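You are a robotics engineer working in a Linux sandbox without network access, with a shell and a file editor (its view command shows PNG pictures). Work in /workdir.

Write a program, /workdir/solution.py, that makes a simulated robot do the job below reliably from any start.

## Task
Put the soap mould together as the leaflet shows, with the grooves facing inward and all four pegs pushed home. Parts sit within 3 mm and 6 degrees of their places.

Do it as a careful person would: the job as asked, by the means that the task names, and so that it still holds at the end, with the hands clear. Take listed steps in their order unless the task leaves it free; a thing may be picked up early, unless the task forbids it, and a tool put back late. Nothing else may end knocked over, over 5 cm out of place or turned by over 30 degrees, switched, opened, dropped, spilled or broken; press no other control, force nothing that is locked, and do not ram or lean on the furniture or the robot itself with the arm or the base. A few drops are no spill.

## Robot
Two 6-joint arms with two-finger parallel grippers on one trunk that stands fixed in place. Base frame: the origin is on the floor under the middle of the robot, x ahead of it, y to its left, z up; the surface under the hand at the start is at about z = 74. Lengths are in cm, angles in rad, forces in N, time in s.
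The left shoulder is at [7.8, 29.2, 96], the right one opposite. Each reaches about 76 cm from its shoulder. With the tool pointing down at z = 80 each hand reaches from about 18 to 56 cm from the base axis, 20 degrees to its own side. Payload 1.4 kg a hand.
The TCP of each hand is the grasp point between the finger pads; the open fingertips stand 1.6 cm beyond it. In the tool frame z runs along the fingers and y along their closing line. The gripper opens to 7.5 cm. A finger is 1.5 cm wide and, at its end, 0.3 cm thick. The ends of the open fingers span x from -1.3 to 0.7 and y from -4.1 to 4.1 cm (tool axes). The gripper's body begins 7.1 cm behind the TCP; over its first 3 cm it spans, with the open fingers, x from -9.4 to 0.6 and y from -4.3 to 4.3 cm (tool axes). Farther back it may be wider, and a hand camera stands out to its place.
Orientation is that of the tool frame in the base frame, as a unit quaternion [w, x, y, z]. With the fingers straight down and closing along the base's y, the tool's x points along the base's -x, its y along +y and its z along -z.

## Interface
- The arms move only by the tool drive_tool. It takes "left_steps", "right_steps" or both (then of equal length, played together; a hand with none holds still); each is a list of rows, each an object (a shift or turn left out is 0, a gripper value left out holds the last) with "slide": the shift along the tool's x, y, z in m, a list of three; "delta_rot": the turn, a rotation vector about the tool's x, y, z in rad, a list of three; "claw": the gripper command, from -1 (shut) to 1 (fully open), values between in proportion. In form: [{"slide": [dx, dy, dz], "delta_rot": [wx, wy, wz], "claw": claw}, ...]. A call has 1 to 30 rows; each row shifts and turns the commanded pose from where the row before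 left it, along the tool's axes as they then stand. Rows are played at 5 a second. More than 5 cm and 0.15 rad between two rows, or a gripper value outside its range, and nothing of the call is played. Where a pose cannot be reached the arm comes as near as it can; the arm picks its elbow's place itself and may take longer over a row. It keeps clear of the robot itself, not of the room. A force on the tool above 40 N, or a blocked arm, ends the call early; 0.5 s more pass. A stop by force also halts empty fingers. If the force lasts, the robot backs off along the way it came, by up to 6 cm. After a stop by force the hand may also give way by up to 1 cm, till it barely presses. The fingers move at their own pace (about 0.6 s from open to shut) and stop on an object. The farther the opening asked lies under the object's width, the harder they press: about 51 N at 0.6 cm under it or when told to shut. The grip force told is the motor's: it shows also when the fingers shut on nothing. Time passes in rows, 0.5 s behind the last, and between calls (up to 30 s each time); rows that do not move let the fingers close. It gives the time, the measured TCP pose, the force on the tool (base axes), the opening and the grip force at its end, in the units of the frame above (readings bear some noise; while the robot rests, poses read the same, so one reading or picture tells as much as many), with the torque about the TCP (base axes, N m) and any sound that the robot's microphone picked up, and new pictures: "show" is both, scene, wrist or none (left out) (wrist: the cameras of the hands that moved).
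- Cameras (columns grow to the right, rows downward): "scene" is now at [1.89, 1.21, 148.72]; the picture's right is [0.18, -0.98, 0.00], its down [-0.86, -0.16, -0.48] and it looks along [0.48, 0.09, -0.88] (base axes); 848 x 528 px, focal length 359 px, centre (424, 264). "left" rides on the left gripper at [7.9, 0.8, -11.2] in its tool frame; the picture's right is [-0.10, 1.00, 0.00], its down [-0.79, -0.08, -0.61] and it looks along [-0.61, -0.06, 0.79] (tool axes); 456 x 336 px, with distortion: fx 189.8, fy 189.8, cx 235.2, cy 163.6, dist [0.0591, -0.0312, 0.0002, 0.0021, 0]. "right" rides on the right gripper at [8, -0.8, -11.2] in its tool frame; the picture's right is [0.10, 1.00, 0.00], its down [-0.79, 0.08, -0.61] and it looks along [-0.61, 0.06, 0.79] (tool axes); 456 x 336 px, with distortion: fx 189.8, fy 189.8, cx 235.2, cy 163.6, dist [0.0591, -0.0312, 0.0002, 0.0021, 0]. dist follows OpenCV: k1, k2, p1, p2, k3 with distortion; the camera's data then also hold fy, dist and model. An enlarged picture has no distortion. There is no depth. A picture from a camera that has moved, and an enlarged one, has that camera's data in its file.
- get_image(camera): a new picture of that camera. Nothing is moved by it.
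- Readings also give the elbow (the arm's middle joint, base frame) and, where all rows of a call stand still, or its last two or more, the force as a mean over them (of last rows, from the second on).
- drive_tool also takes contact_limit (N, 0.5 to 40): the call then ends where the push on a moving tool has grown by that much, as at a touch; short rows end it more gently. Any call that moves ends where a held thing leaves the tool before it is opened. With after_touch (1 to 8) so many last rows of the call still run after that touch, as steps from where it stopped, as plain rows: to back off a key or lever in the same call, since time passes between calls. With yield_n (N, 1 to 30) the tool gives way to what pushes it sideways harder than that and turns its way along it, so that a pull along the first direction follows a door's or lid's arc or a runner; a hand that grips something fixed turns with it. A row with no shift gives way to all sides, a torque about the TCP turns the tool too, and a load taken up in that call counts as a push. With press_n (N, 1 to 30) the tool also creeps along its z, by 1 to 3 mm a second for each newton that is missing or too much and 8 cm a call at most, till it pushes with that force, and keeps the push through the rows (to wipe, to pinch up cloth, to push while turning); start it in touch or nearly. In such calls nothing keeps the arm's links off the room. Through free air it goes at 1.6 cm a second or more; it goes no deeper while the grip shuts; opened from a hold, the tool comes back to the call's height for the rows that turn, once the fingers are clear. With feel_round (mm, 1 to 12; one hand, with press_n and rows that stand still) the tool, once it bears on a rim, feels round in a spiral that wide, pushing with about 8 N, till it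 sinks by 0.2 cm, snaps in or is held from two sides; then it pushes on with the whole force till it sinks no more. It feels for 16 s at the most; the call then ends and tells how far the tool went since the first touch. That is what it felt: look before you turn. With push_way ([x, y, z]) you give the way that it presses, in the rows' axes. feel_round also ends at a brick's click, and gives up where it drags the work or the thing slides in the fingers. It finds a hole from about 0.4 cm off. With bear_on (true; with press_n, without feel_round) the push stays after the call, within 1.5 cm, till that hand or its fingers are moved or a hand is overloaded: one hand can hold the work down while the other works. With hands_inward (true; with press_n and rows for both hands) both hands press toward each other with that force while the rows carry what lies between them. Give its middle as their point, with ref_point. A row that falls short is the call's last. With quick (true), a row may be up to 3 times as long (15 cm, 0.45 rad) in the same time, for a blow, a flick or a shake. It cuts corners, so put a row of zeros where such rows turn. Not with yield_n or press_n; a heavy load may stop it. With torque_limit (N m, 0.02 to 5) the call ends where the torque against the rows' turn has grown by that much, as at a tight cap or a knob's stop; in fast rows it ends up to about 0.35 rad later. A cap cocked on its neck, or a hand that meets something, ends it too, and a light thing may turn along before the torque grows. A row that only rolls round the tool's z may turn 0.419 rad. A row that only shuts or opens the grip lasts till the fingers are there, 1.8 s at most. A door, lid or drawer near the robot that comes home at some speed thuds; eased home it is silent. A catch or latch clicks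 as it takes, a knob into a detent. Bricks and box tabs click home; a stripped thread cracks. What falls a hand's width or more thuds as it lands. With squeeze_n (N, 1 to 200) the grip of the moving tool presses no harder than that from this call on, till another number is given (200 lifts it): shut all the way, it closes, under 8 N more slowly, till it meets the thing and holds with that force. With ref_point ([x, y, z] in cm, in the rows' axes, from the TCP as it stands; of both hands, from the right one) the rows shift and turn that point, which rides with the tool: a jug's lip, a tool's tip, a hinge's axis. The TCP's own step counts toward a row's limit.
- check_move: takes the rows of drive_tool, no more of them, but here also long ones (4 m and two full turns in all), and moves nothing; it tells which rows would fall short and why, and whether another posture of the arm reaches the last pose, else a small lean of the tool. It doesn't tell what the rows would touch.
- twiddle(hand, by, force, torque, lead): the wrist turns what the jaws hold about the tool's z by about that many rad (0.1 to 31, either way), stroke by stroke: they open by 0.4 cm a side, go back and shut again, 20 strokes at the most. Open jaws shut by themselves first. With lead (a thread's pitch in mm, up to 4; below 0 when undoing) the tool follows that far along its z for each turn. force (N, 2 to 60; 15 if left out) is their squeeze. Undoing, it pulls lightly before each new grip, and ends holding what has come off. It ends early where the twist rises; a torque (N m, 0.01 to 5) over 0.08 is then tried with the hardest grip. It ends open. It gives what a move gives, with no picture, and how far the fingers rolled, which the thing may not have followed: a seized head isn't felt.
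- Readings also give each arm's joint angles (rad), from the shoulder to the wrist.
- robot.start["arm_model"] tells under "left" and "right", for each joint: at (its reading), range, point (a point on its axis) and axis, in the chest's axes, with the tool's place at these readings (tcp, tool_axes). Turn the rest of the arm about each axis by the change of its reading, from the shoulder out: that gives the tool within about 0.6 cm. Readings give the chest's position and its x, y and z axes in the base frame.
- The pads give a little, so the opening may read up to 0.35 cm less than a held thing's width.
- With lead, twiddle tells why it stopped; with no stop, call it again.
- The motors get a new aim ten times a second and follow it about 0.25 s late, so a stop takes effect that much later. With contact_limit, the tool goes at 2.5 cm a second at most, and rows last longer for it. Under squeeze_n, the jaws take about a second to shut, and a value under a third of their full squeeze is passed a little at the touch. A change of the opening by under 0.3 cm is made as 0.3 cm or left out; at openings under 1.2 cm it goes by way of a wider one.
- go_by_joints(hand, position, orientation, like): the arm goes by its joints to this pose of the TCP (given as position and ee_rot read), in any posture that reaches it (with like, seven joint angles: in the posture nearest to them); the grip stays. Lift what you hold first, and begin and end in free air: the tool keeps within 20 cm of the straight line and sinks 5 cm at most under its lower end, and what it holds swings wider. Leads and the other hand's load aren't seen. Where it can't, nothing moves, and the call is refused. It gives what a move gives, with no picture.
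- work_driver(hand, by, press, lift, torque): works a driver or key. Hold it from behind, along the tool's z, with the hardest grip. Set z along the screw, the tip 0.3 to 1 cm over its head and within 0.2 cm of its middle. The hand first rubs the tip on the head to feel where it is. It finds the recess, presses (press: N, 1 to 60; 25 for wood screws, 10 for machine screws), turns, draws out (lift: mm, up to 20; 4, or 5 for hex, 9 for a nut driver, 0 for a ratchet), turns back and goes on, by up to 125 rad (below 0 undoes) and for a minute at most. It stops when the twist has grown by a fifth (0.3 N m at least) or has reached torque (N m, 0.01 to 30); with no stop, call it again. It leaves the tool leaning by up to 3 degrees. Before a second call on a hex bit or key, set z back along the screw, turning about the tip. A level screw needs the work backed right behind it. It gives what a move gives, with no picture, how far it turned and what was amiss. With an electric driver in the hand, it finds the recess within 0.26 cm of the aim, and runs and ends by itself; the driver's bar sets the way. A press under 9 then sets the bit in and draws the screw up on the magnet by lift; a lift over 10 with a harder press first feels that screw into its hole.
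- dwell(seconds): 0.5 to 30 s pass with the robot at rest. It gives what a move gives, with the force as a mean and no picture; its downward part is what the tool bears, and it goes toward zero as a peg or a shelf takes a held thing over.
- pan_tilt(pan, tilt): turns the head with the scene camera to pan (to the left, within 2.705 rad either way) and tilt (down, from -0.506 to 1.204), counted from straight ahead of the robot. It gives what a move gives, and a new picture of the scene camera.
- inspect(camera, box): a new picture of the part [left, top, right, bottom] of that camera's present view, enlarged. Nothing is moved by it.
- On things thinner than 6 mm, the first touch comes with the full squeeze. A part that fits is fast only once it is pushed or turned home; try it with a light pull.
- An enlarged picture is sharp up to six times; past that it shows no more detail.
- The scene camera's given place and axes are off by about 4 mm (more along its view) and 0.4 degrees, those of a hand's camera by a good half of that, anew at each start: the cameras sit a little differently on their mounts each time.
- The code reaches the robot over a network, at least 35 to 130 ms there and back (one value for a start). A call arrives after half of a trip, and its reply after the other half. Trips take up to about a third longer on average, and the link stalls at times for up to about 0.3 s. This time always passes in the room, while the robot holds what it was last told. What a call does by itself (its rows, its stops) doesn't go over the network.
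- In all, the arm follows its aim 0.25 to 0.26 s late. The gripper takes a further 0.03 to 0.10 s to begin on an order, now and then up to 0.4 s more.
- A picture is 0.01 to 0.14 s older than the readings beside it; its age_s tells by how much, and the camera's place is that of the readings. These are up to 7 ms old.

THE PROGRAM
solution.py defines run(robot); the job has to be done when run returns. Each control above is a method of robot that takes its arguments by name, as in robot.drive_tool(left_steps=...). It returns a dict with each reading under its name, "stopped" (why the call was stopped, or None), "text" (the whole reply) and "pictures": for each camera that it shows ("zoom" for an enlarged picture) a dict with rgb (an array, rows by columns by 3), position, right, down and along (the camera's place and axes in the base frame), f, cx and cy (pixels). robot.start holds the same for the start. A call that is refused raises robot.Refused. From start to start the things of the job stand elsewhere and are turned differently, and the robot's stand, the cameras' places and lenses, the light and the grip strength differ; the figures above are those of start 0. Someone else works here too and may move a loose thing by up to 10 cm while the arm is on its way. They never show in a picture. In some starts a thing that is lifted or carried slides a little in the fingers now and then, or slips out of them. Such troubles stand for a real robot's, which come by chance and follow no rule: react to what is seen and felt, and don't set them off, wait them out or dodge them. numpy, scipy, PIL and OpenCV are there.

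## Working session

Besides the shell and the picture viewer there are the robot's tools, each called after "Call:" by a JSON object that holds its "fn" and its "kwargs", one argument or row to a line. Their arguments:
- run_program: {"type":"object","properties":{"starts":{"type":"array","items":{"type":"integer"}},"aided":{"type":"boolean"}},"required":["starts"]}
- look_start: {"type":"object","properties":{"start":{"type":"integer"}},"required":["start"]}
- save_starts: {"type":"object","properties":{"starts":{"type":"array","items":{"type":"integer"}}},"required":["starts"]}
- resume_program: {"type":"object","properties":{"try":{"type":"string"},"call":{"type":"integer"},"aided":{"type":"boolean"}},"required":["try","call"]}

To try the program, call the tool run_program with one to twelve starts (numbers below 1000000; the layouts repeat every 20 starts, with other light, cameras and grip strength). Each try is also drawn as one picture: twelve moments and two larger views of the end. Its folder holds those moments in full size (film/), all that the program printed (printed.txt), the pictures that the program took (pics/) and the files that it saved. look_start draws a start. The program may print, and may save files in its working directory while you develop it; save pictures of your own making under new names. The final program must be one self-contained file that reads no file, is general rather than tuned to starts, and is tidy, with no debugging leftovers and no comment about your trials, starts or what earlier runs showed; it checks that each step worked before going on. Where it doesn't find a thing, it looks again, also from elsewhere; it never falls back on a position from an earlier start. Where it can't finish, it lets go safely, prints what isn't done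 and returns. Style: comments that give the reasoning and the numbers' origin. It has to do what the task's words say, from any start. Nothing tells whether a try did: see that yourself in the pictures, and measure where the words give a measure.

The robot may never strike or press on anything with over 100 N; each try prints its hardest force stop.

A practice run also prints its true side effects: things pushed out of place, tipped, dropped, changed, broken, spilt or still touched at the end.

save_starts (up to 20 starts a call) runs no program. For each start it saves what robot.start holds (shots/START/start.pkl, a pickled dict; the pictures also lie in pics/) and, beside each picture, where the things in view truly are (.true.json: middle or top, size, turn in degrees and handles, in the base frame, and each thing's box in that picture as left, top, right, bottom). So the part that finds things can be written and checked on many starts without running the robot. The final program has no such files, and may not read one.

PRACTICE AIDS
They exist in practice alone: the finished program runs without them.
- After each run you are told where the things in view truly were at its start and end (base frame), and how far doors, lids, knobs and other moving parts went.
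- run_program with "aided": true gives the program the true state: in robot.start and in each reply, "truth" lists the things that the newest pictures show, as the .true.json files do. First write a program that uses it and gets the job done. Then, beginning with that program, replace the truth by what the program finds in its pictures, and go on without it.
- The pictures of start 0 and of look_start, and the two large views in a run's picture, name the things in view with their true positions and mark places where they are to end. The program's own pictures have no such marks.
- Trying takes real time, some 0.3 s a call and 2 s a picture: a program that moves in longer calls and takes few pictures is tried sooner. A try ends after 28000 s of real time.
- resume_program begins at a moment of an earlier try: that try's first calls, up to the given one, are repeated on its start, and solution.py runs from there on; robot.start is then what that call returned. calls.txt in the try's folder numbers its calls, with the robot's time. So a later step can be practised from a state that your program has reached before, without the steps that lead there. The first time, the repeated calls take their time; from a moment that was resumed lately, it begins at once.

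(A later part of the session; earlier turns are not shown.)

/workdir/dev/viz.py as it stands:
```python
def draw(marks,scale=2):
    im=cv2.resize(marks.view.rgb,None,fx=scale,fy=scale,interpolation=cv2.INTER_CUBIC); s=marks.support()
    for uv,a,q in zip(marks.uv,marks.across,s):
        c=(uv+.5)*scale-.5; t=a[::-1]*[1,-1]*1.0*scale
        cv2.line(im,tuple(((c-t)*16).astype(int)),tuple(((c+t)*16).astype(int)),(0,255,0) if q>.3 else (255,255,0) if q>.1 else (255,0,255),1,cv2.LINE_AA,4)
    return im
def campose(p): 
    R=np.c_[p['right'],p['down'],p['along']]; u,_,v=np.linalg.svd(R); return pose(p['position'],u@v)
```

```bash
cd /workdir && cat src/f_arm.py src/c_parts.py
```

```text
# ---------------------------------------------------------------------------
# One arm. Its readings come from the motors and are some degrees off, so it
# learns their faults from the cameras and takes its goals as true poses.
# ---------------------------------------------------------------------------

class Trouble(Exception):
    """A step did not go as planned."""


FULL_OPENING = 7.5


def camera_pose(picture):
    u, _, v = np.linalg.svd(np.c_[picture["right"], picture["down"], picture["along"]])
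    return pose(picture["position"], u @ v)


class Kinematics:
    """Where a hand truly is at given joint readings. The faults are the zeros of the six joints, the shoulder's
    place as the head camera sees it, and the hand's place on the wrist; they explain all but SCATTER."""

    SPREAD = np.r_[np.array([1, 1, 1, 2.5, 2, 2]) * DEG, doubt_of(0.7, 0.6), doubt_of(0.15, 0.3)]
    SCATTER = doubt_of(0.1, 0.25)

    def __init__(self, side):
        self.side, self.root = side, pose(ARM_ROOT[side])
        self.faults, self.knowledge = np.zeros(18), np.diag(self.SPREAD**-2.0)
        self.rest = np.eye(4)       # what the faults left unexplained at the last look

    def _ends(self, faults):
        return self.root @ stepped(faults[6:12]) @ inv(self.root), stepped(faults[12:]) @ self.rest

    def pose_at(self, q, change=0):
        faults = self.faults + change
        before, after = self._ends(faults)
        return before @ tool_pose(self.side, q + faults[:6]) @ after

    def joints_for(self, T):
        """The joint readings at which the hand truly has the pose T; T may be an array of poses."""
        before, after = self._ends(self.faults)
        return joints_for(self.side, inv(before) @ T @ inv(after)) - self.faults[:6]

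    def _slopes(self, q):
        T = self.pose_at(q)
        return np.array([own_step(T, self.pose_at(q, change)) for change in 1e-3 * np.eye(18)]).T / 1e-3

    def doubt(self, q):
        J = self._slopes(q)
        return np.sqrt(np.diag(J @ np.linalg.solve(self.knowledge, J.T)))

    def learn(self, q, T, weight):
        """A step of a Kalman filter; the more surprising the measured pose T is, the less it counts."""
        self.rest = np.eye(4)
        J, miss = self._slopes(q), own_step(self.pose_at(q), T)
        surprise = miss @ np.linalg.solve(J @ np.linalg.solve(self.knowledge, J.T) + np.diag(self.SCATTER**2), miss)
        gain = J.T / self.SCATTER**2 * weight / (1 + surprise / 20)
        self.knowledge += gain @ J
        self.faults += np.linalg.solve(self.knowledge, gain @ miss)
        self.rest = inv(self.pose_at(q)) @ T


class Arm:
    ROW_CM, ROW_RAD = 3.5, 0.13     # a little under the limits of drive_tool

    def __init__(self, robot, side):
        self.robot, self.side = robot, side
        self.sign = 1 if side == "left" else -1
        self.resting = np.array([self.sign * 1.35, 0.1, 1.7, 1.3, 0, 0])    # swung out of the head camera's view
        self.hand = Node(side + " hand", np.eye(4), PALM)
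        self.fingers = [Node("finger", np.eye(4), FINGERS[s], self.hand) for s in BOTH]
        self.grasp = Node("grasp", np.eye(4), parent=self.hand)     # a load rides on this point between the pads
        self.links = [Node("link", np.eye(4), shape) for shape in (UPPER_LINK, FOREARM_LINK, WRIST)]
        self.model, self.unseen = Kinematics(side), 100.0
        self.load = self.grip = self.reading = None
        self.note(robot.start)
        self.start_afresh()
        self.picture = robot.start["pictures"][side]
        self.mount = inv(self.reading) @ camera_pose(self.picture)
        self.camera = Node(side + " camera", self.mount, parent=self.hand)
        self.table, self.acquainted = None, False

    @property
    def body(self):
        return [self.hand] + self.fingers + self.links

    @property
    def lost_load(self):
        """The soft pads make the opening read up to 0.35 cm less than the width of what they hold."""
        return self.load is not None and self.gap < self.grip.width - min(0.45, 0.6 * self.grip.width)

    def note(self, reply):
        """Take over the readings of a reply."""
        w, x, y, z = reply[self.side + "_ee_rot"]
        reading = pose(reply[self.side + "_position"], Rotation.from_quat([x, y, z, w]).as_matrix())
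        if self.reading is not None:
            self.unseen += np.dot(apart(self.reading, reading), [1, 20])
        self.reading, self.joints = reading, joints_for(self.side, reading)
        self.gap, self.force = reply[self.side + "_finger_gap"], np.array(reply[self.side + "_ft_force"])
        self.hand.local = self.model.pose_at(self.joints)
        for s, node in zip(BOTH, self.fingers):
            node.local = pose([0, s * self.gap / 2, 0])
        for node, frame in zip(self.links, arm_frames(self.side, self.joints)):
            node.local = frame

    def seen(self):
        """The hand's frame has just been measured. Looks close together tell little that is new."""
        self.model.learn(self.joints, self.hand.pose, min(self.unseen / 30, 1) ** 2 * self.acquainted)
        self.unseen = 0.0

    def doubt(self):
        """How far the hand may lie from where it is believed; this grows as it moves unseen."""
        return doubt_of(0.12, 0.4) + min(self.unseen / 60, 1) * (doubt_of(0.1, 0.2) + self.model.doubt(self.joints))

    def play(self, poses, opening=None, **options):
        """Drive through poses given as readings. Returns why the arm stopped early, if it did."""
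        for first in range(0, len(poses), 30):
            rows = []
            for T in poses[first:first + 30]:
                step = own_step(self.aim, T)
                rows.append({"slide": (step[:3] / 100).tolist(), "delta_rot": step[3:].tolist()})
                if opening is not None:
                    rows[-1]["claw"] = float(np.clip(2 * opening / FULL_OPENING - 1, -1, 1))
                self.aim = T
            reply = self.robot.drive_tool(**{self.side + "_steps": rows}, **options)
            self.note(reply)
            stopped = reply["stopped"] or next((line for line in reply if "out of reach" in line), None)
            if stopped:
                # The robot then commands the pose at which it stands.
                self.start_afresh()
                return stopped
        return None

    def start_afresh(self):
        self.aim, self.trim = self.reading, np.zeros(6)

    def spaced(self, along, row_cm=ROW_CM):
        """Poses along a curve from 0 to 1, starting and ending gently, as few as the row limits allow."""
        count = 1
        while True:
            share = np.linspace(0, 1, count + 1)
            poses = [along(s) for s in (share + share**2 * (3 - 2 * share)) / 2]
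            worst = (np.array([apart(a, b) for a, b in zip(poses, poses[1:])]) / [row_cm, self.ROW_RAD]).max()
            if worst <= 1:
                return poses[1:]
            count = max(count + 1, int(count * worst))

    def straight(self, start, goal, row_cm=ROW_CM):
        step = step_between(start, goal)
        return self.spaced(lambda share: nudged(start, step * share), row_cm)

    def swung(self, start, goal):
        """Poses between two sets of joint angles; unlike a straight line they are all within reach."""
        return self.spaced(lambda share: tool_pose(self.side, start + (goal - start) * share))

    def command_for(self, T):
        return nudged(tool_pose(self.side, self.model.joints_for(T)), self.trim)

    def move(self, *goals, row_cm=1.0, **options):
        """Move in straight lines through true poses."""
        poses = [self.aim]
        for goal in goals:
            poses += self.straight(poses[-1], self.command_for(goal), row_cm)
        return self.play(poses[1:], **options)

    def learn_sag(self):
        """Call with the hand free. Each move ends some 0.5 mm off at random, so only a part of the lag is lasting."""
        lag = step_between(self.reading, self.aim)
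        if np.linalg.norm(lag[:3]) < 0.7:
            self.trim += 0.35 * (lag - self.trim)

    def set_opening(self, opening):
        return self.play([self.aim] * 2, opening)
# ---------------------------------------------------------------------------
# The parts. Each has x along its length, grooves facing +y and its origin in
# the middle of its underside. The sizes were measured by fitting these models
# to enlarged pictures.
# ---------------------------------------------------------------------------

BASE_TOP, POCKET_DEPTH = 1.8, 0.6
END_X, SIDE_Y = 12.92, 8.1             # middles of the mounted end and side boards
LONG_Y, SHORT_X = (-2.555, 2.555), (-7.368, -2.456, 2.456, 7.368)
PEG_Y, DOWEL_Y = 9.32, 5.1
TENON_TOP = 4.08                       # above the end board's underside
RACK_FLOOR, BLOCK_FLOOR, BLOCK_TOP = 0.6, 0.5, 2.75
SHORT_SLOTS, LONG_SLOTS = (-5.55, -1.85, 1.85, 5.55), (-2.1, 2.1)
BOTH = (-1, 1)


def end_board():
    shape = Shape(PALE_WOOD).blocks(
        [box(-7.41, 7.41, -0.9, 0.9, 0, 5.58), box(-10.59, 10.59, -0.9, 0.9, 2.1, TENON_TOP)],
        [box(x - 0.325, x + 0.325, 0.5, 1, -1, 6) for x in LONG_Y])
    for s in BOTH:
        root = corners(box(s * 10.59, s * 10.59, -0.9, 0.9, 2.1, TENON_TOP))[[0, 1, 3, 2]]
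        tip = corners(box(s * 11, s * 11, -0.68, 0.68, 2.31, 3.87))[[0, 1, 3, 2]]
        shape.hull(np.vstack([root, tip])).loop(tip).edges.extend(np.stack([root, tip], 1))
        shape.bore(s * PEG_Y, 0, TENON_TOP, 0.5)
        shape.turned(s * DOWEL_Y, 0, [(5.58, 0.42), (6.6, 0.42), (7.2, 0.25)], [2])
    return shape.done()


def rack(length, slots):
    width = slots[-1] + 1.58
    return Shape(RACK_WOOD).blocks([box(-length / 2, length / 2, -width, width, 0, 1.95)],
                                   [box(-9, 9, y - 0.37, y + 0.37, RACK_FLOOR, 3) for y in slots]).done()


def peg_block():
    shape = Shape(RACK_WOOD).blocks([box(-1.8, 1.8, -7, 7, 0, BLOCK_TOP)])
    for y in SHORT_SLOTS:
        shape.bore(0, y, BLOCK_TOP, 0.55)
    return shape.done()


SHAPES = {
    "base": Shape(RED_WOOD).blocks(
        [box(-16.5, 16.5, -11.5, 11.5, 0, BASE_TOP)],
        [box(s * END_X - 0.96, s * END_X + 0.96, -7.49, 7.49, BASE_TOP - POCKET_DEPTH, 2) for s in BOTH]).done(),
    "end board": end_board(),
    "side board": Shape(BROWN_WOOD).blocks(
        [box(-15.5, 15.5, -0.7, 0.7, 0, 5)],
        [box(x - 0.325, x + 0.325, 0.3, 1, -1, 6) for x in SHORT_X]
        + [box(s * END_X - 0.99, s * END_X + 0.99, -1, 1, 1.42, 3.6) for s in BOTH]).done(),
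    "peg": Shape(DARK_WOOD).turned(
        0, 0, [(0, 0.24), (0.55, 0.425), (5.6, 0.425), (5.6, 0.8), (7.19, 0.8), (7.4, 0.6)], [0, 3, 5]).done(),
    "long divider": Shape(WHITE).blocks(
        [box(-12.3, 12.3, -0.235, 0.235, 0, 5)], [box(x - 0.35, x + 0.35, -1, 1, 2.43, 6) for x in SHORT_X], False).done(),
    "short divider": Shape(WHITE).blocks(
        [box(-7.7, 7.7, -0.235, 0.235, 0, 5)], [box(x - 0.35, x + 0.35, -1, 1, -1, 2.57) for x in LONG_Y], False).done(),
    "batten": Shape(DARK_WOOD).blocks([box(-14.5, 14.5, -1, 1, 0, 1.3)])
    .bore(-END_X, 0, 1.3, 0.49).bore(END_X, 0, 1.3, 0.49).done(),
    "long rack": rack(14, LONG_SLOTS),
    "short rack": rack(10, SHORT_SLOTS),
    "peg block": peg_block(),
}


# ---------------------------------------------------------------------------
# The robot's own shape, read off pictures of it: good to a millimetre at the
# fingertips and to about a centimetre up the arm.
# ---------------------------------------------------------------------------

FINGER_FRONT = 0.67
FINGER_SECTIONS = (   # z, back edge in x, thickness
    (1.6, -0.39, 0.28), (0.6, -1.36, 0.47), (-0.6, -2.21, 0.65), (-2.0, -3.11, 1.13),
    (-4.3, -6.3, 2.15), (-5.4, -9.4, 2.5), (-7.2, -9.4, 2.5))


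def finger(side):
    """One finger, with its pad in the plane y = 0 and its back toward side * y."""
    shape = Shape(ROBOT)
    cuts = [corners(box(back, FINGER_FRONT, 0, side * thick, z, z)) for z, back, thick in FINGER_SECTIONS]
    for a, b in zip(cuts, cuts[1:]):
        shape.hull(np.vstack([a, b]))
    # Its outline as the hand's camera sees it: down the outer front edge, round the tip, up the pad's back edge.
    near_tip = FINGER_SECTIONS[:4]
    outline = np.array([(FINGER_FRONT, side * thick, z) for z, _, thick in near_tip[::-1]]
                       + [(FINGER_FRONT, 0, near_tip[0][0])] + [(back, 0, z) for z, back, _ in near_tip])
    shape.edges.extend(np.stack([outline[:-1], outline[1:]], 1))
    return shape.done()


def link(*boxes):
    shape = Shape(ROBOT)
    for b in boxes:
        shape.blocks([b])
    return shape


FINGERS = {side: finger(side) for side in BOTH}
PALM = link(box(-9.4, 0.7, -4.3, 4.3, -9.2, -6.3), box(7, 9.9, -2.1, 2.1, -13.2, -10.2),
            box(-2, 8, -1.5, 1.5, -12.7, -11.4), box(-9.4, -6, -2, 2, -11.5, -9)
            ).hull(np.vstack([ring(-4.4, 0, -9, 3.1, 8), ring(-4.4, 0, -17, 3.1, 8)])).done()
WRIST = link(box(-4, 4, -4.2, 4.2, -3.8, 10.5), box(-9.5, -4, -3.4, 3.4, 2, 11)).done()
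FOREARM_LINK = link(box(-4.5, 4.5, -3.8, 3.8, 4, FOREARM), box(-6, 5, -5.5, 5.5, -4.5, 7)).done()
UPPER_LINK = link(box(-4, 4, -5, 5, -4, UPPER_ARM)).done()
```

```bash
cd /workdir && cat dev/build.py dev/lg.sh; cat dev/drops.json; ls runs | tail -30; ls runs/024_start48 | head -5; grep -n "" runs/024_start48/log.txt | cut -c1-170 | grep -v " look" | tail -60
```

```text
import glob,re,sys
def source(final):
    s='\n\n'.join(open(f).read().rstrip('\n')+'\n' for f in sorted(glob.glob('/workdir/src/[a-z]_*.py')))
    if final: s=''.join(l for l in s.splitlines(True) if not l.lstrip().startswith('log('))
    return s
if __name__=='__main__':
    a=sys.argv[1:]+[None,None]
    if a[0]=='final': open('/workdir/solution.py','w').write(source(True))
    else:
        # usage: build.py [state file|-] [stop at kind]; the program text is embedded so that later edits do not affect queued tries
        text=source(False)+'\n'+open('/workdir/dev/viz.py').read().split('def campose')[0]+open('/workdir/dev/hooks.py').read()
        open('/workdir/dev/prog.py','w').write(text)
        open('/workdir/solution.py','w').write("import sys,types\nprog=sys.modules['prog']=types.ModuleType('prog')\nexec(compile(%r,'/workdir/dev/prog.py','exec'),prog.__dict__)\ndef run(robot): prog.dev_run(robot,%r,%r)\n"%(text,None if a[0]=='-' else a[0],a[1]))
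#!/bin/bash
# short digest of a log
grep -E "HOP|HANDOVER|DROP|SET DOWN|fallen|wide|PRESS|let go|TROUBLE|missing|search|PULL|SOUND|stopped|Error|END|mount" runs/$1/log.txt | cut -c1-${2:-170}
{"56":{"stop":"peg","drops":[["side board",1,1.5,55,[0,0]]]},
 "57":{"stop":"peg","drops":[["side board",1,1.5,-55,[0,0]]]},
 "58":{"stop":"peg","drops":[["side board",2,1.5,55,[0,0]]]},
 "59":{"stop":"side board","drops":[["end board",1,1.5,55,[0,0]]]},
 "44":{"stop":"side board","drops":[["end board",1,1.5,-55,[0,0]]]},
 "48":{"stop":"peg","drops":[["side board",2,1.5,-55,[0,0]]]}}
018_start28
018_start29
018_start30
018_start31
018_start32
019_start33
019_start34
020_start33
020_start34
021_start40
021_start41
021_start42
021_start43
021_start45
021_start46
021_start47
021_start49
022_start0
023_start50
023_start51
023_start52
023_start53
023_start54
023_start55
024_start44
024_start48
024_start56
024_start57
024_start58
024_start59
calls.txt
film.png
log.txt
look001.jpg
look002.jpg
276: 542 stage -0.90 try 0 short 0.21 [-0.08 -0.89 -0.06 | 1.4 -0.2 -1.6] [4.50 0.90 -3.20]
277: 545    move r 2 gap 1.36 by [1.08 0.14 0.33] lag [-0.36 -0.29 -0.24 |-0.8  0.7  0.0] F [3, 2, 0] 
278: 548    move r 4 gap 1.36 by [-1.92 0.41 0.30] lag [ 1.07 -0.30 -0.23 |-0.6 -3.4  0.2] F [5, 1, -2] 
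280: 550 stage -0.90 try 1 short 0.17 [-0.19 -0.83 -0.31 | 2.0  0.1 -1.9] [5.20 0.60 -2.30]
281: 554    move r 2 gap 1.36 by [1.09 0.23 0.01] lag [-0.46 -0.26 -0.30 |-0.7  1.0  0.1] F [-3, -2, -2] 
282: 557    move r 4 gap 1.36 by [-2.21 0.40 0.40] lag [ 1.54 -0.24 -0.25 |-0.5 -4.5  0.2] F [4, -1, -2] 
284: 559 stage -0.90 try 2 short 0.22 [-0.14 -0.88 -0.12 | 1.9 -0.5 -1.9] [4.20 -1.20 -1.80]
285: 563    move r 2 gap 1.36 by [1.09 0.23 0.32] lag [-0.42 -0.37 -0.26 |-0.8  0.5  0.1] F [3, 1, 0] 
286: 566    move r 5 gap 1.36 by [-2.70 0.53 0.41] lag [ 1.34 -0.40 -0.35 |-1.2 -3.8 -0.3] F [4, 0, -3] 
288: 574    move r 8 gap 1.36 by [5.04 -0.09 0.10] lag [-1.81 -0.36 -0.21 |-0.8  4.5  0.7] F [-9, -2, 2] 
289: 574 TROUBLE the base is not where it was 
290: 574 STATE 344 open ['side board at (0, -8)'] 1
291: 597    move r 40 gap 1.36 by [-37.17 -62.23 18.73] lag [-0.46 -0.27 -0.12 |-0.4  1.5  0.4] F [1, -1, -6] 
292: 604 search base 0.16 False [39.09 10.07 74.00] 85.42 0.01
293: 623    move l 30 open 7.5 gap 7.47 by [25.06 -56.87 -2.54] lag [ 0.08 -0.09  0.04 | 0.1  0.3  0.1] F [-1, 1, -1] 
295: 626 search base 0.14 False [39.09 10.07 74.00] 85.42 0.01
296: 635    move l 11 open 7.5 gap 7.47 by [12.05 23.42 -0.18] lag [-0.01 -0.12 -0.07 | 0.2  0.2 -0.0] F [0, 0, 0] 
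298: 637 search base 0.05 False [39.09 10.07 74.00] 85.42 0.01
299: 643    move l 11 open 7.5 gap 7.47 by [-3.43 26.13 0.07] lag [-0.13  0.05  0.17 | 0.3  0.3 -0.0] F [2, 0, 0] 
301: 646 search base 0.00 False [39.09 10.07 74.00] 85.42 0.01
302: 646 TROUBLE the base does not show 
303: 646 STATE 361 open ['side board at (0, -8)'] 1
304: 653    move l 15 gap 7.47 by [-33.49 7.60 2.49] lag [-0.06 -0.11 -0.07 | 0.5 -0.1  0.1] F [0, 3, 1] 
305: 659 search base 0.16 False [39.09 10.07 74.00] 85.42 0.01
306: 673    move l 30 open 7.5 gap 7.47 by [24.98 -56.91 -2.41] lag [ 0.05 -0.14 -0.22 | 0.3  0.1  0.4] F [-1, 1, -1] 
308: 675 search base 0.15 False [39.09 10.07 74.00] 85.42 0.01
309: 682    move l 11 open 7.5 gap 7.47 by [12.06 23.50 0.04] lag [ 0.02  0.14  0.05 | 0.2  0.0  0.1] F [-1, 0, 0] 
311: 684 search base 0.04 False [39.09 10.07 74.00] 85.42 0.01
312: 690    move l 11 open 7.5 gap 7.47 by [-3.45 25.84 -0.08] lag [ 0.07  0.18  0.21 | 0.4  0.1  0.1] F [0, 0, 1] 
314: 693 search base 0.00 False [39.09 10.07 74.00] 85.42 0.01
315: 693 TROUBLE the base does not show 
316: 693 STATE 377 open ['side board at (0, -8)'] 1
317: 701    move l 15 gap 7.47 by [-33.67 7.50 2.48] lag [ 0.15 -0.19  0.24 | 0.2  0.2  0.2] F [-1, -3, -1] 
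318: 707 search base 0.16 False [39.09 10.07 74.00] 85.42 0.01
319: 721    move l 30 open 7.5 gap 7.47 by [24.77 -56.83 -2.74] lag [ 0.24 -0.12 -0.20 |-0.0 -0.0  0.1] F [0, 2, -1] 
321: 723 search base 0.14 False [39.09 10.07 74.00] 85.42 0.01
322: 730    move l 11 open 7.5 gap 7.47 by [11.89 23.45 0.03] lag [ 0.05  0.02  0.03 | 0.1 -0.1  0.2] F [3, -1, 1] 
324: 732 search base 0.04 False [39.09 10.07 74.00] 85.42 0.01
325: 738    move l 11 open 7.5 gap 7.47 by [-3.50 26.00 -0.03] lag [-0.06 -0.02  0.19 | 0.4  0.1  0.2] F [-1, -1, 0] 
327: 741 search base 0.00 False [39.09 10.07 74.00] 85.42 0.01
328: 741 TROUBLE the base does not show 
329: 741 STATE 393 open ['side board at (0, -8)'] 1
330: 748    move l 15 gap 7.47 by [-33.54 7.69 2.48] lag [-0.05  0.04  0.16 | 0.2 -0.1  0.3] F [0, -1, 0] 
331: 754 search base 0.16 False [39.09 10.07 74.00] 85.42 0.01
332: 768    move l 30 open 7.5 gap 7.47 by [24.95 -57.07 -2.68] lag [ 0.22 -0.01  0.17 | 0.4  0.2  0.1] F [-1, 1, -1] 
334: 770 search base 0.14 False [39.09 10.07 74.00] 85.42 0.01
335: 776    move l 11 open 7.5 gap 7.47 by [11.91 23.36 -0.33] lag [ 0.10 -0.16  0.14 | 0.4 -0.0  0.2] F [0, 0, -1] 
337: 778 search base 0.01 False [39.09 10.07 74.00] 85.42 0.01
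338: 785    move l 11 open 7.5 gap 7.47 by [-3.55 26.16 -0.14] lag [-0.01  0.01  0.22 | 0.3  0.0  0.3] F [0, 0, 0] 
340: 787 search base 0.00 False [39.09 10.07 74.00] 85.42 0.01
341: 787 TROUBLE the base does not show 
342: 795    move l 15 gap 7.47 by [-33.57 7.67 2.46] lag [ 0.16  0.19  0.06 | 0.3 -0.0  0.2] F [0, -1, 0] 
343: 803 SET DOWN side board 2 a free place at (48, -45)
344: 823    move r 18 gap 1.36 by [33.93 11.49 -9.78] lag [-1.12 -0.47 -0.76 |-1.2  3.1 -0.0] F [0, 0, -4] 
345: 831    move r 13 gap 1.36 by [0.77 31.24 0.81] lag [-0.10 -0.69  0.11 |-1.9 -0.5  0.5] F [1, 0, -6] 
346: 839    move r 15 gap 1.36 by [0.08 0.74 -11.26] lag [ 1.43  0.16  1.13 | 0.2 -2.3 -0.2] F [0, -2, 2] 
347: 842    move r 2 open 2.8 gap 2.75 by [-1.43 -0.16 -1.13] lag [ 1.46  0.02  1.15 | 0.1 -2.3 -0.4] F [0, 0, 0] 
348: 843    move r 4 gap 2.75 by [-1.17 -0.65 2.67] lag [ 1.27  0.50  1.35 | 1.1 -2.9  0.1] F [0, 0, -1] 
349: 847    move r 27 gap 2.75 by [-34.66 -41.91 14.93] lag [ 0.07  0.03 -0.33 | 0.1 -0.5  0.1] F [1, -1, -1] 
350: 847 END 416
```

```bash
cd /workdir && for r in runs/01[5-9]* runs/02*; do grep -E "stage (-0.90|2.10) " $r/log.txt 2>/dev/null | awk -v r=$(basename $r) '{printf "%s:%s/%s ", $3,$5,$7} END{print " <" r}'; done | cut -c1-230; cat src/d_fit.py | sed -n 120,262p
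```

```text
 <015_start0
 <016_start0
2.10:0/3.09 2.10:1/3.29 2.10:2/3.59 2.10:3/2.42 -0.90:0/0.06 2.10:0/2.35 -0.90:0/0.08  <017_start21
2.10:0/2.59 -0.90:0/0.06 2.10:0/3.24 2.10:1/2.32 -0.90:0/-0.00  <017_start22
2.10:0/2.19 -0.90:0/0.01 2.10:0/2.39 -0.90:0/0.08  <017_start23
2.10:0/2.58 -0.90:0/0.10 2.10:0/2.15 -0.90:0/0.10  <017_start24
2.10:0/3.25 2.10:1/2.48 -0.90:0/0.06 2.10:0/2.33 -0.90:0/0.08  <018_start25
2.10:0/3.59 2.10:1/2.10 -0.90:0/-0.00 2.10:0/2.47 -0.90:0/0.15  <018_start26
2.10:0/2.36 -0.90:0/0.07 2.10:0/2.78 -0.90:0/0.06 -0.90:0/0.06  <018_start27
2.10:0/2.56 -0.90:0/0.04 2.10:0/3.38 2.10:1/2.72 -0.90:0/0.09 -0.90:0/0.04  <018_start28
2.10:0/4.00 2.10:1/2.16 -0.90:0/0.07 2.10:0/3.50 2.10:1/3.02 2.10:2/3.13 2.10:3/3.35 2.10:4/2.70 -0.90:0/0.26 -0.90:1/0.26 -0.90:2/0.19 -0.90:3/0.14  <018_start29
 <018_start30
2.10:0/2.36 -0.90:0/0.09 2.10:0/2.48 -0.90:0/0.01  <018_start31
 <018_start32
 <019_start33
 <019_start34
2.10:0/2.36 -0.90:0/0.01  <020_start33
 <020_start34
2.10:0/2.43 -0.90:0/0.03 2.10:0/2.30 -0.90:0/0.08  <021_start40
2.10:0/2.47 -0.90:0/0.04 2.10:0/2.27 -0.90:0/0.08  <021_start41
2.10:0/2.30 -0.90:0/0.02 2.10:0/2.55 -0.90:0/0.03  <021_start42
2.10:0/2.52 -0.90:0/0.03 2.10:0/2.17 -0.90:0/0.05  <021_start43
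2.10:0/3.34 2.10:1/2.86 -0.90:0/0.06 2.10:0/2.34 -0.90:0/0.08  <021_start45
2.10:0/3.96 2.10:1/2.12 -0.90:0/0.00 2.10:0/2.50 -0.90:0/0.10  <021_start46
2.10:0/2.41 -0.90:0/0.07 2.10:0/3.25 2.10:1/2.45 -0.90:0/0.04  <021_start47
2.10:0/2.58 -0.90:0/0.06 2.10:0/2.76 -0.90:0/0.05  <021_start49
 <022_start0
2.10:0/3.25 2.10:1/2.47 -0.90:0/0.02 2.10:0/2.44 -0.90:0/0.07  <023_start50
2.10:0/2.49 -0.90:0/0.07 2.10:0/2.44 -0.90:0/0.01  <023_start51
2.10:0/2.36 -0.90:0/0.11 2.10:0/2.43 -0.90:0/0.02  <023_start52
 <023_start53
 <023_start54
2.10:0/2.43 -0.90:0/0.03 2.10:0/2.70 -0.90:0/0.12  <023_start55
 <024_start44
2.10:0/2.78 -0.90:0/0.02 2.10:0/2.80 -0.90:0/0.21 -0.90:1/0.17 -0.90:2/0.22  <024_start48
 <024_start56
2.10:0/4.11 2.10:1/2.38 -0.90:0/-0.01 2.10:0/2.37 -0.90:0/0.11  <024_start57
2.10:0/2.33 -0.90:0/0.01  <024_start58
 <024_start59
        count = np.where(good, np.maximum(np.round(length / spacing / (1 + sparse)), 1), 0).astype(int)
        index = np.repeat(np.arange(len(count)), count)
        share = (np.arange(len(index)) - (np.cumsum(count) - count)[index] + 0.5) / count[index]
        points = segments[index, 0] + share[:, None] * (segments[index, 1] - segments[index, 0])
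        inside = self.view.shows(self.view.pixels(points)[0])
        index = index[inside]
        along = unit(uv[index, 1] - uv[index, 0])
        return points[inside], along, rim[index], np.full(len(index), k)

    def slopes(self, free, load):
        """Pixels across each edge per step of each free frame, in that frame's own axes, and lastly per centimetre
        that the load swells toward the pads."""
        view = self.view
        R = view.camera.pose[:3, :3]
        lean = ((self.uv - view.centre) * self.across).sum(1) / view.f
        pull = np.c_[self.across, -lean] @ R.T * (view.f / self.depth)[:, None]
        J = np.zeros((len(pull), 6 * len(free) + 1))
        if load in self.parts:
            outward = np.sign(apply(inv(load.pose), self.points)[:, 1]) * (self.owner == self.parts.index(load))
            J[:, -1] = pull @ load.pose[:3, 1] * outward
        for k, node in enumerate(free):
            moves = np.array([node in part.chain() for part in self.parts], float)[self.owner]
            moves -= node in view.camera.chain()
            if moves.any():
                T = node.pose
                own = pull @ T[:3, :3] * moves[:, None]
                J[:, 6 * k:6 * k + 6] = np.c_[own, np.cross(apply(inv(T), self.points), own)]
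        return J

    def search(self, radii):
        """Find the best edges within so many pixels across each mark: offsets and how well they suit."""
        if not len(radii):
            self.offset = self.suits = np.zeros((0, self.PEAKS))
            return
        radius = int(radii.max())
        steps = np.arange(-radius - 3, radius + 4)
        line = self.uv[:, None] + steps[:, None] * self.across[:, None]
        along = self.across[:, None, ::-1] * [1, -1]
        colour = sum(self.view.colours(line + k * along) for k in (-1.2, 0, 1.2)) / 3
        change = np.linalg.norm(colour[:, 2:] - colour[:, :-2], axis=2)[:, 1:-1]
        before, here, after = change[:, :-2], change[:, 1:-1], change[:, 2:]
        tint = tint_of(colour) - self.view.table
        sides = tint[:, 1:-5], tint[:, 5:-1]
        contrast = here / (colour[:, 3:-3].mean(2) + 30)
        suits = contrast**2 / (contrast**2 + 0.09**2) * ((here > before) & (here >= after))
        for seen, material, shade in zip(sides, self.material, self.shade):
            expected = TINTS[material] + shade[:, None] * [1, 0, 0]
            off = (((seen - expected[:, None]) / TINT_SPREAD[material][:, None]) ** 2).sum(2)
            suits *= 0.08 + 0.92 * np.exp(-0.25 * off)
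        # Within one material only the shading tells the sides apart, and it tells which is darker.
        darker = np.sign(self.shade[0] - self.shade[1]) * (self.material[0] == self.material[1])
        darker = np.where(self.material[1] == HOLE, 1, darker)
        suits *= np.where(darker[:, None] * (sides[0][..., 0] - sides[1][..., 0]) < 0, 0.15, 1)
        suits *= self.view.shows(line[:, 3:-3], 2) & (abs(steps[3:-3]) <= radii[:, None])
        best = np.argsort(-suits, axis=1)[:, :self.PEAKS]
        a, b, c, self.suits = (np.take_along_axis(v, best, 1) for v in (before, here, after, suits))
        self.offset = best - radius + np.clip(0.5 * (c - a) / np.maximum(2 * b - a - c, 1e-3), -0.5, 0.5)

    def support(self):
        """For each mark, how good an edge lies right under it (0 to 1)."""
        return (self.suits * np.exp(-0.5 * (self.offset / 1.0) ** 2)).max(1, initial=0)


class Fit:
    """Moves the frames in `doubt` until the parts' edges match the views.

    doubt maps each frame to its spread along and about its own axes. Afterwards the fit tells how
    well each part is borne out by the pictures.
    """

    EDGE_PX = 0.7       # scatter of a found edge about its model
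    SHARED = 6.0        # neighbouring marks share their errors, so they count for less than they number
    STRAY = 0.12        # weight of "no edge here" beside the edges found
    SWELL = 0.01        # rounded edges blur a load's thickness by this much, which must not be taken for distance

    def __init__(self, views, parts, things, doubt, starts=1, rounds=3, spacing=6, load=None):
        self.views, self.parts, self.things, self.free, self.load = views, parts, things, list(doubt), load
        self.prior = [node.local for node in self.free]
        self.spread = np.concatenate([np.broadcast_to(doubt[node], 6) for node in self.free] + [[self.SWELL]])
        self.spacing, self.random = spacing, np.random.default_rng(0)
        for k in range(rounds):
            self._round(0.4**k if k < rounds - 1 else 0.0, starts if k < 2 and k < rounds - 1 else 1)
        self._mark(0.0)
        self.result = [node.local for node in self.free]

    def undo(self):
        for node, local in zip(self.free, self.prior):
            node.local = local

    def redo(self):
        for node, local in zip(self.free, self.result):
            node.local = local

    def _blur(self, J, width):
        """How far each mark may be off, in pixels, when the doubts are narrowed to this share."""
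        return width * np.sqrt(J**2 @ self.spread**2)

    def _mark(self, width):
        self.marks = [Marks(view, self.parts, self.things, self.spacing) for view in self.views]
        slopes = [marks.slopes(self.free, self.load) for marks in self.marks]
        for marks, J in zip(self.marks, slopes):
            marks.search(np.minimum(2.4 * self._blur(J, width) + 4, 48))
        return np.vstack(slopes)

    def _round(self, width, starts):
        J = self._mark(width)
        offset = np.vstack([marks.offset for marks in self.marks]).astype(np.float32)
        suits = np.vstack([marks.suits for marks in self.marks]).astype(np.float32)
        drift = np.concatenate([own_step(T, node.local) for T, node in zip(self.prior, self.free)] + [[0]])
        stiffness = self.spread**-2.0
        first = np.minimum(self._blur(J, width) * (0.7 if starts == 1 else 0.35), 10)

        def settle(steps):
            for narrowing in (1, 0.75, 0.55, 0.4, 0.27, 0.17, 0.1, 0, 0):
                # Each mark is drawn softly to the edges near it; "near" narrows as the fit settles.
                scatter = (self.EDGE_PX**2 + (first * narrowing) ** 2).astype(np.float32)
                miss = offset - (steps @ J.T).astype(np.float32)[..., None]
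                weight = suits * np.exp(miss**2 * (-0.5 / scatter[:, None]))
                total = weight.sum(2)
                scale = 1 / ((total + self.STRAY) * scatter * self.SHARED)
                normal = (J.T * (total * scale)[:, None]) @ J + np.diag(stiffness)
                pull = ((weight * miss).sum(2) * scale) @ J - (steps + drift) * stiffness
                steps = steps + np.linalg.solve(normal, pull[..., None])[..., 0]
            merit = np.log(total + self.STRAY).sum(1) / self.SHARED - 0.5 * (steps + drift) ** 2 @ stiffness
            return steps[merit.argmax()]

        # Random starts seldom suit many frames at once, so those in much doubt are then tried one by one.
        alone = [mask for mask in np.arange(len(drift)) // 6 == np.arange(1, len(self.free))[:, None]
                 if starts > 1 and self._blur(J * mask, width).max(initial=0) > 4]
        best = np.zeros(len(drift))
        for mask, count in [(1, starts)] + [(mask, min(starts, 14)) for mask in alone]:
            tries = self.random.normal(size=(count, len(drift))) * self.spread * width * mask
            tries[0] = 0
            best = settle(best + tries)
        for node, step in zip(self.free, best[:-1].reshape(-1, 6)):
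            node.local = node.local @ stepped(step)

    def support(self, *parts, view=None):
        """Mean support and number of the visible marks of these parts, or of all; in one view, or in all."""
        owners = [k for k, part in enumerate(self.parts) if part in parts or not parts]
        found = np.concatenate([marks.support()[np.isin(marks.owner, owners)]
                                for k, marks in enumerate(self.marks) if view in (k, None)])
        return (found.mean() if len(found) else 0.0), len(found)
```

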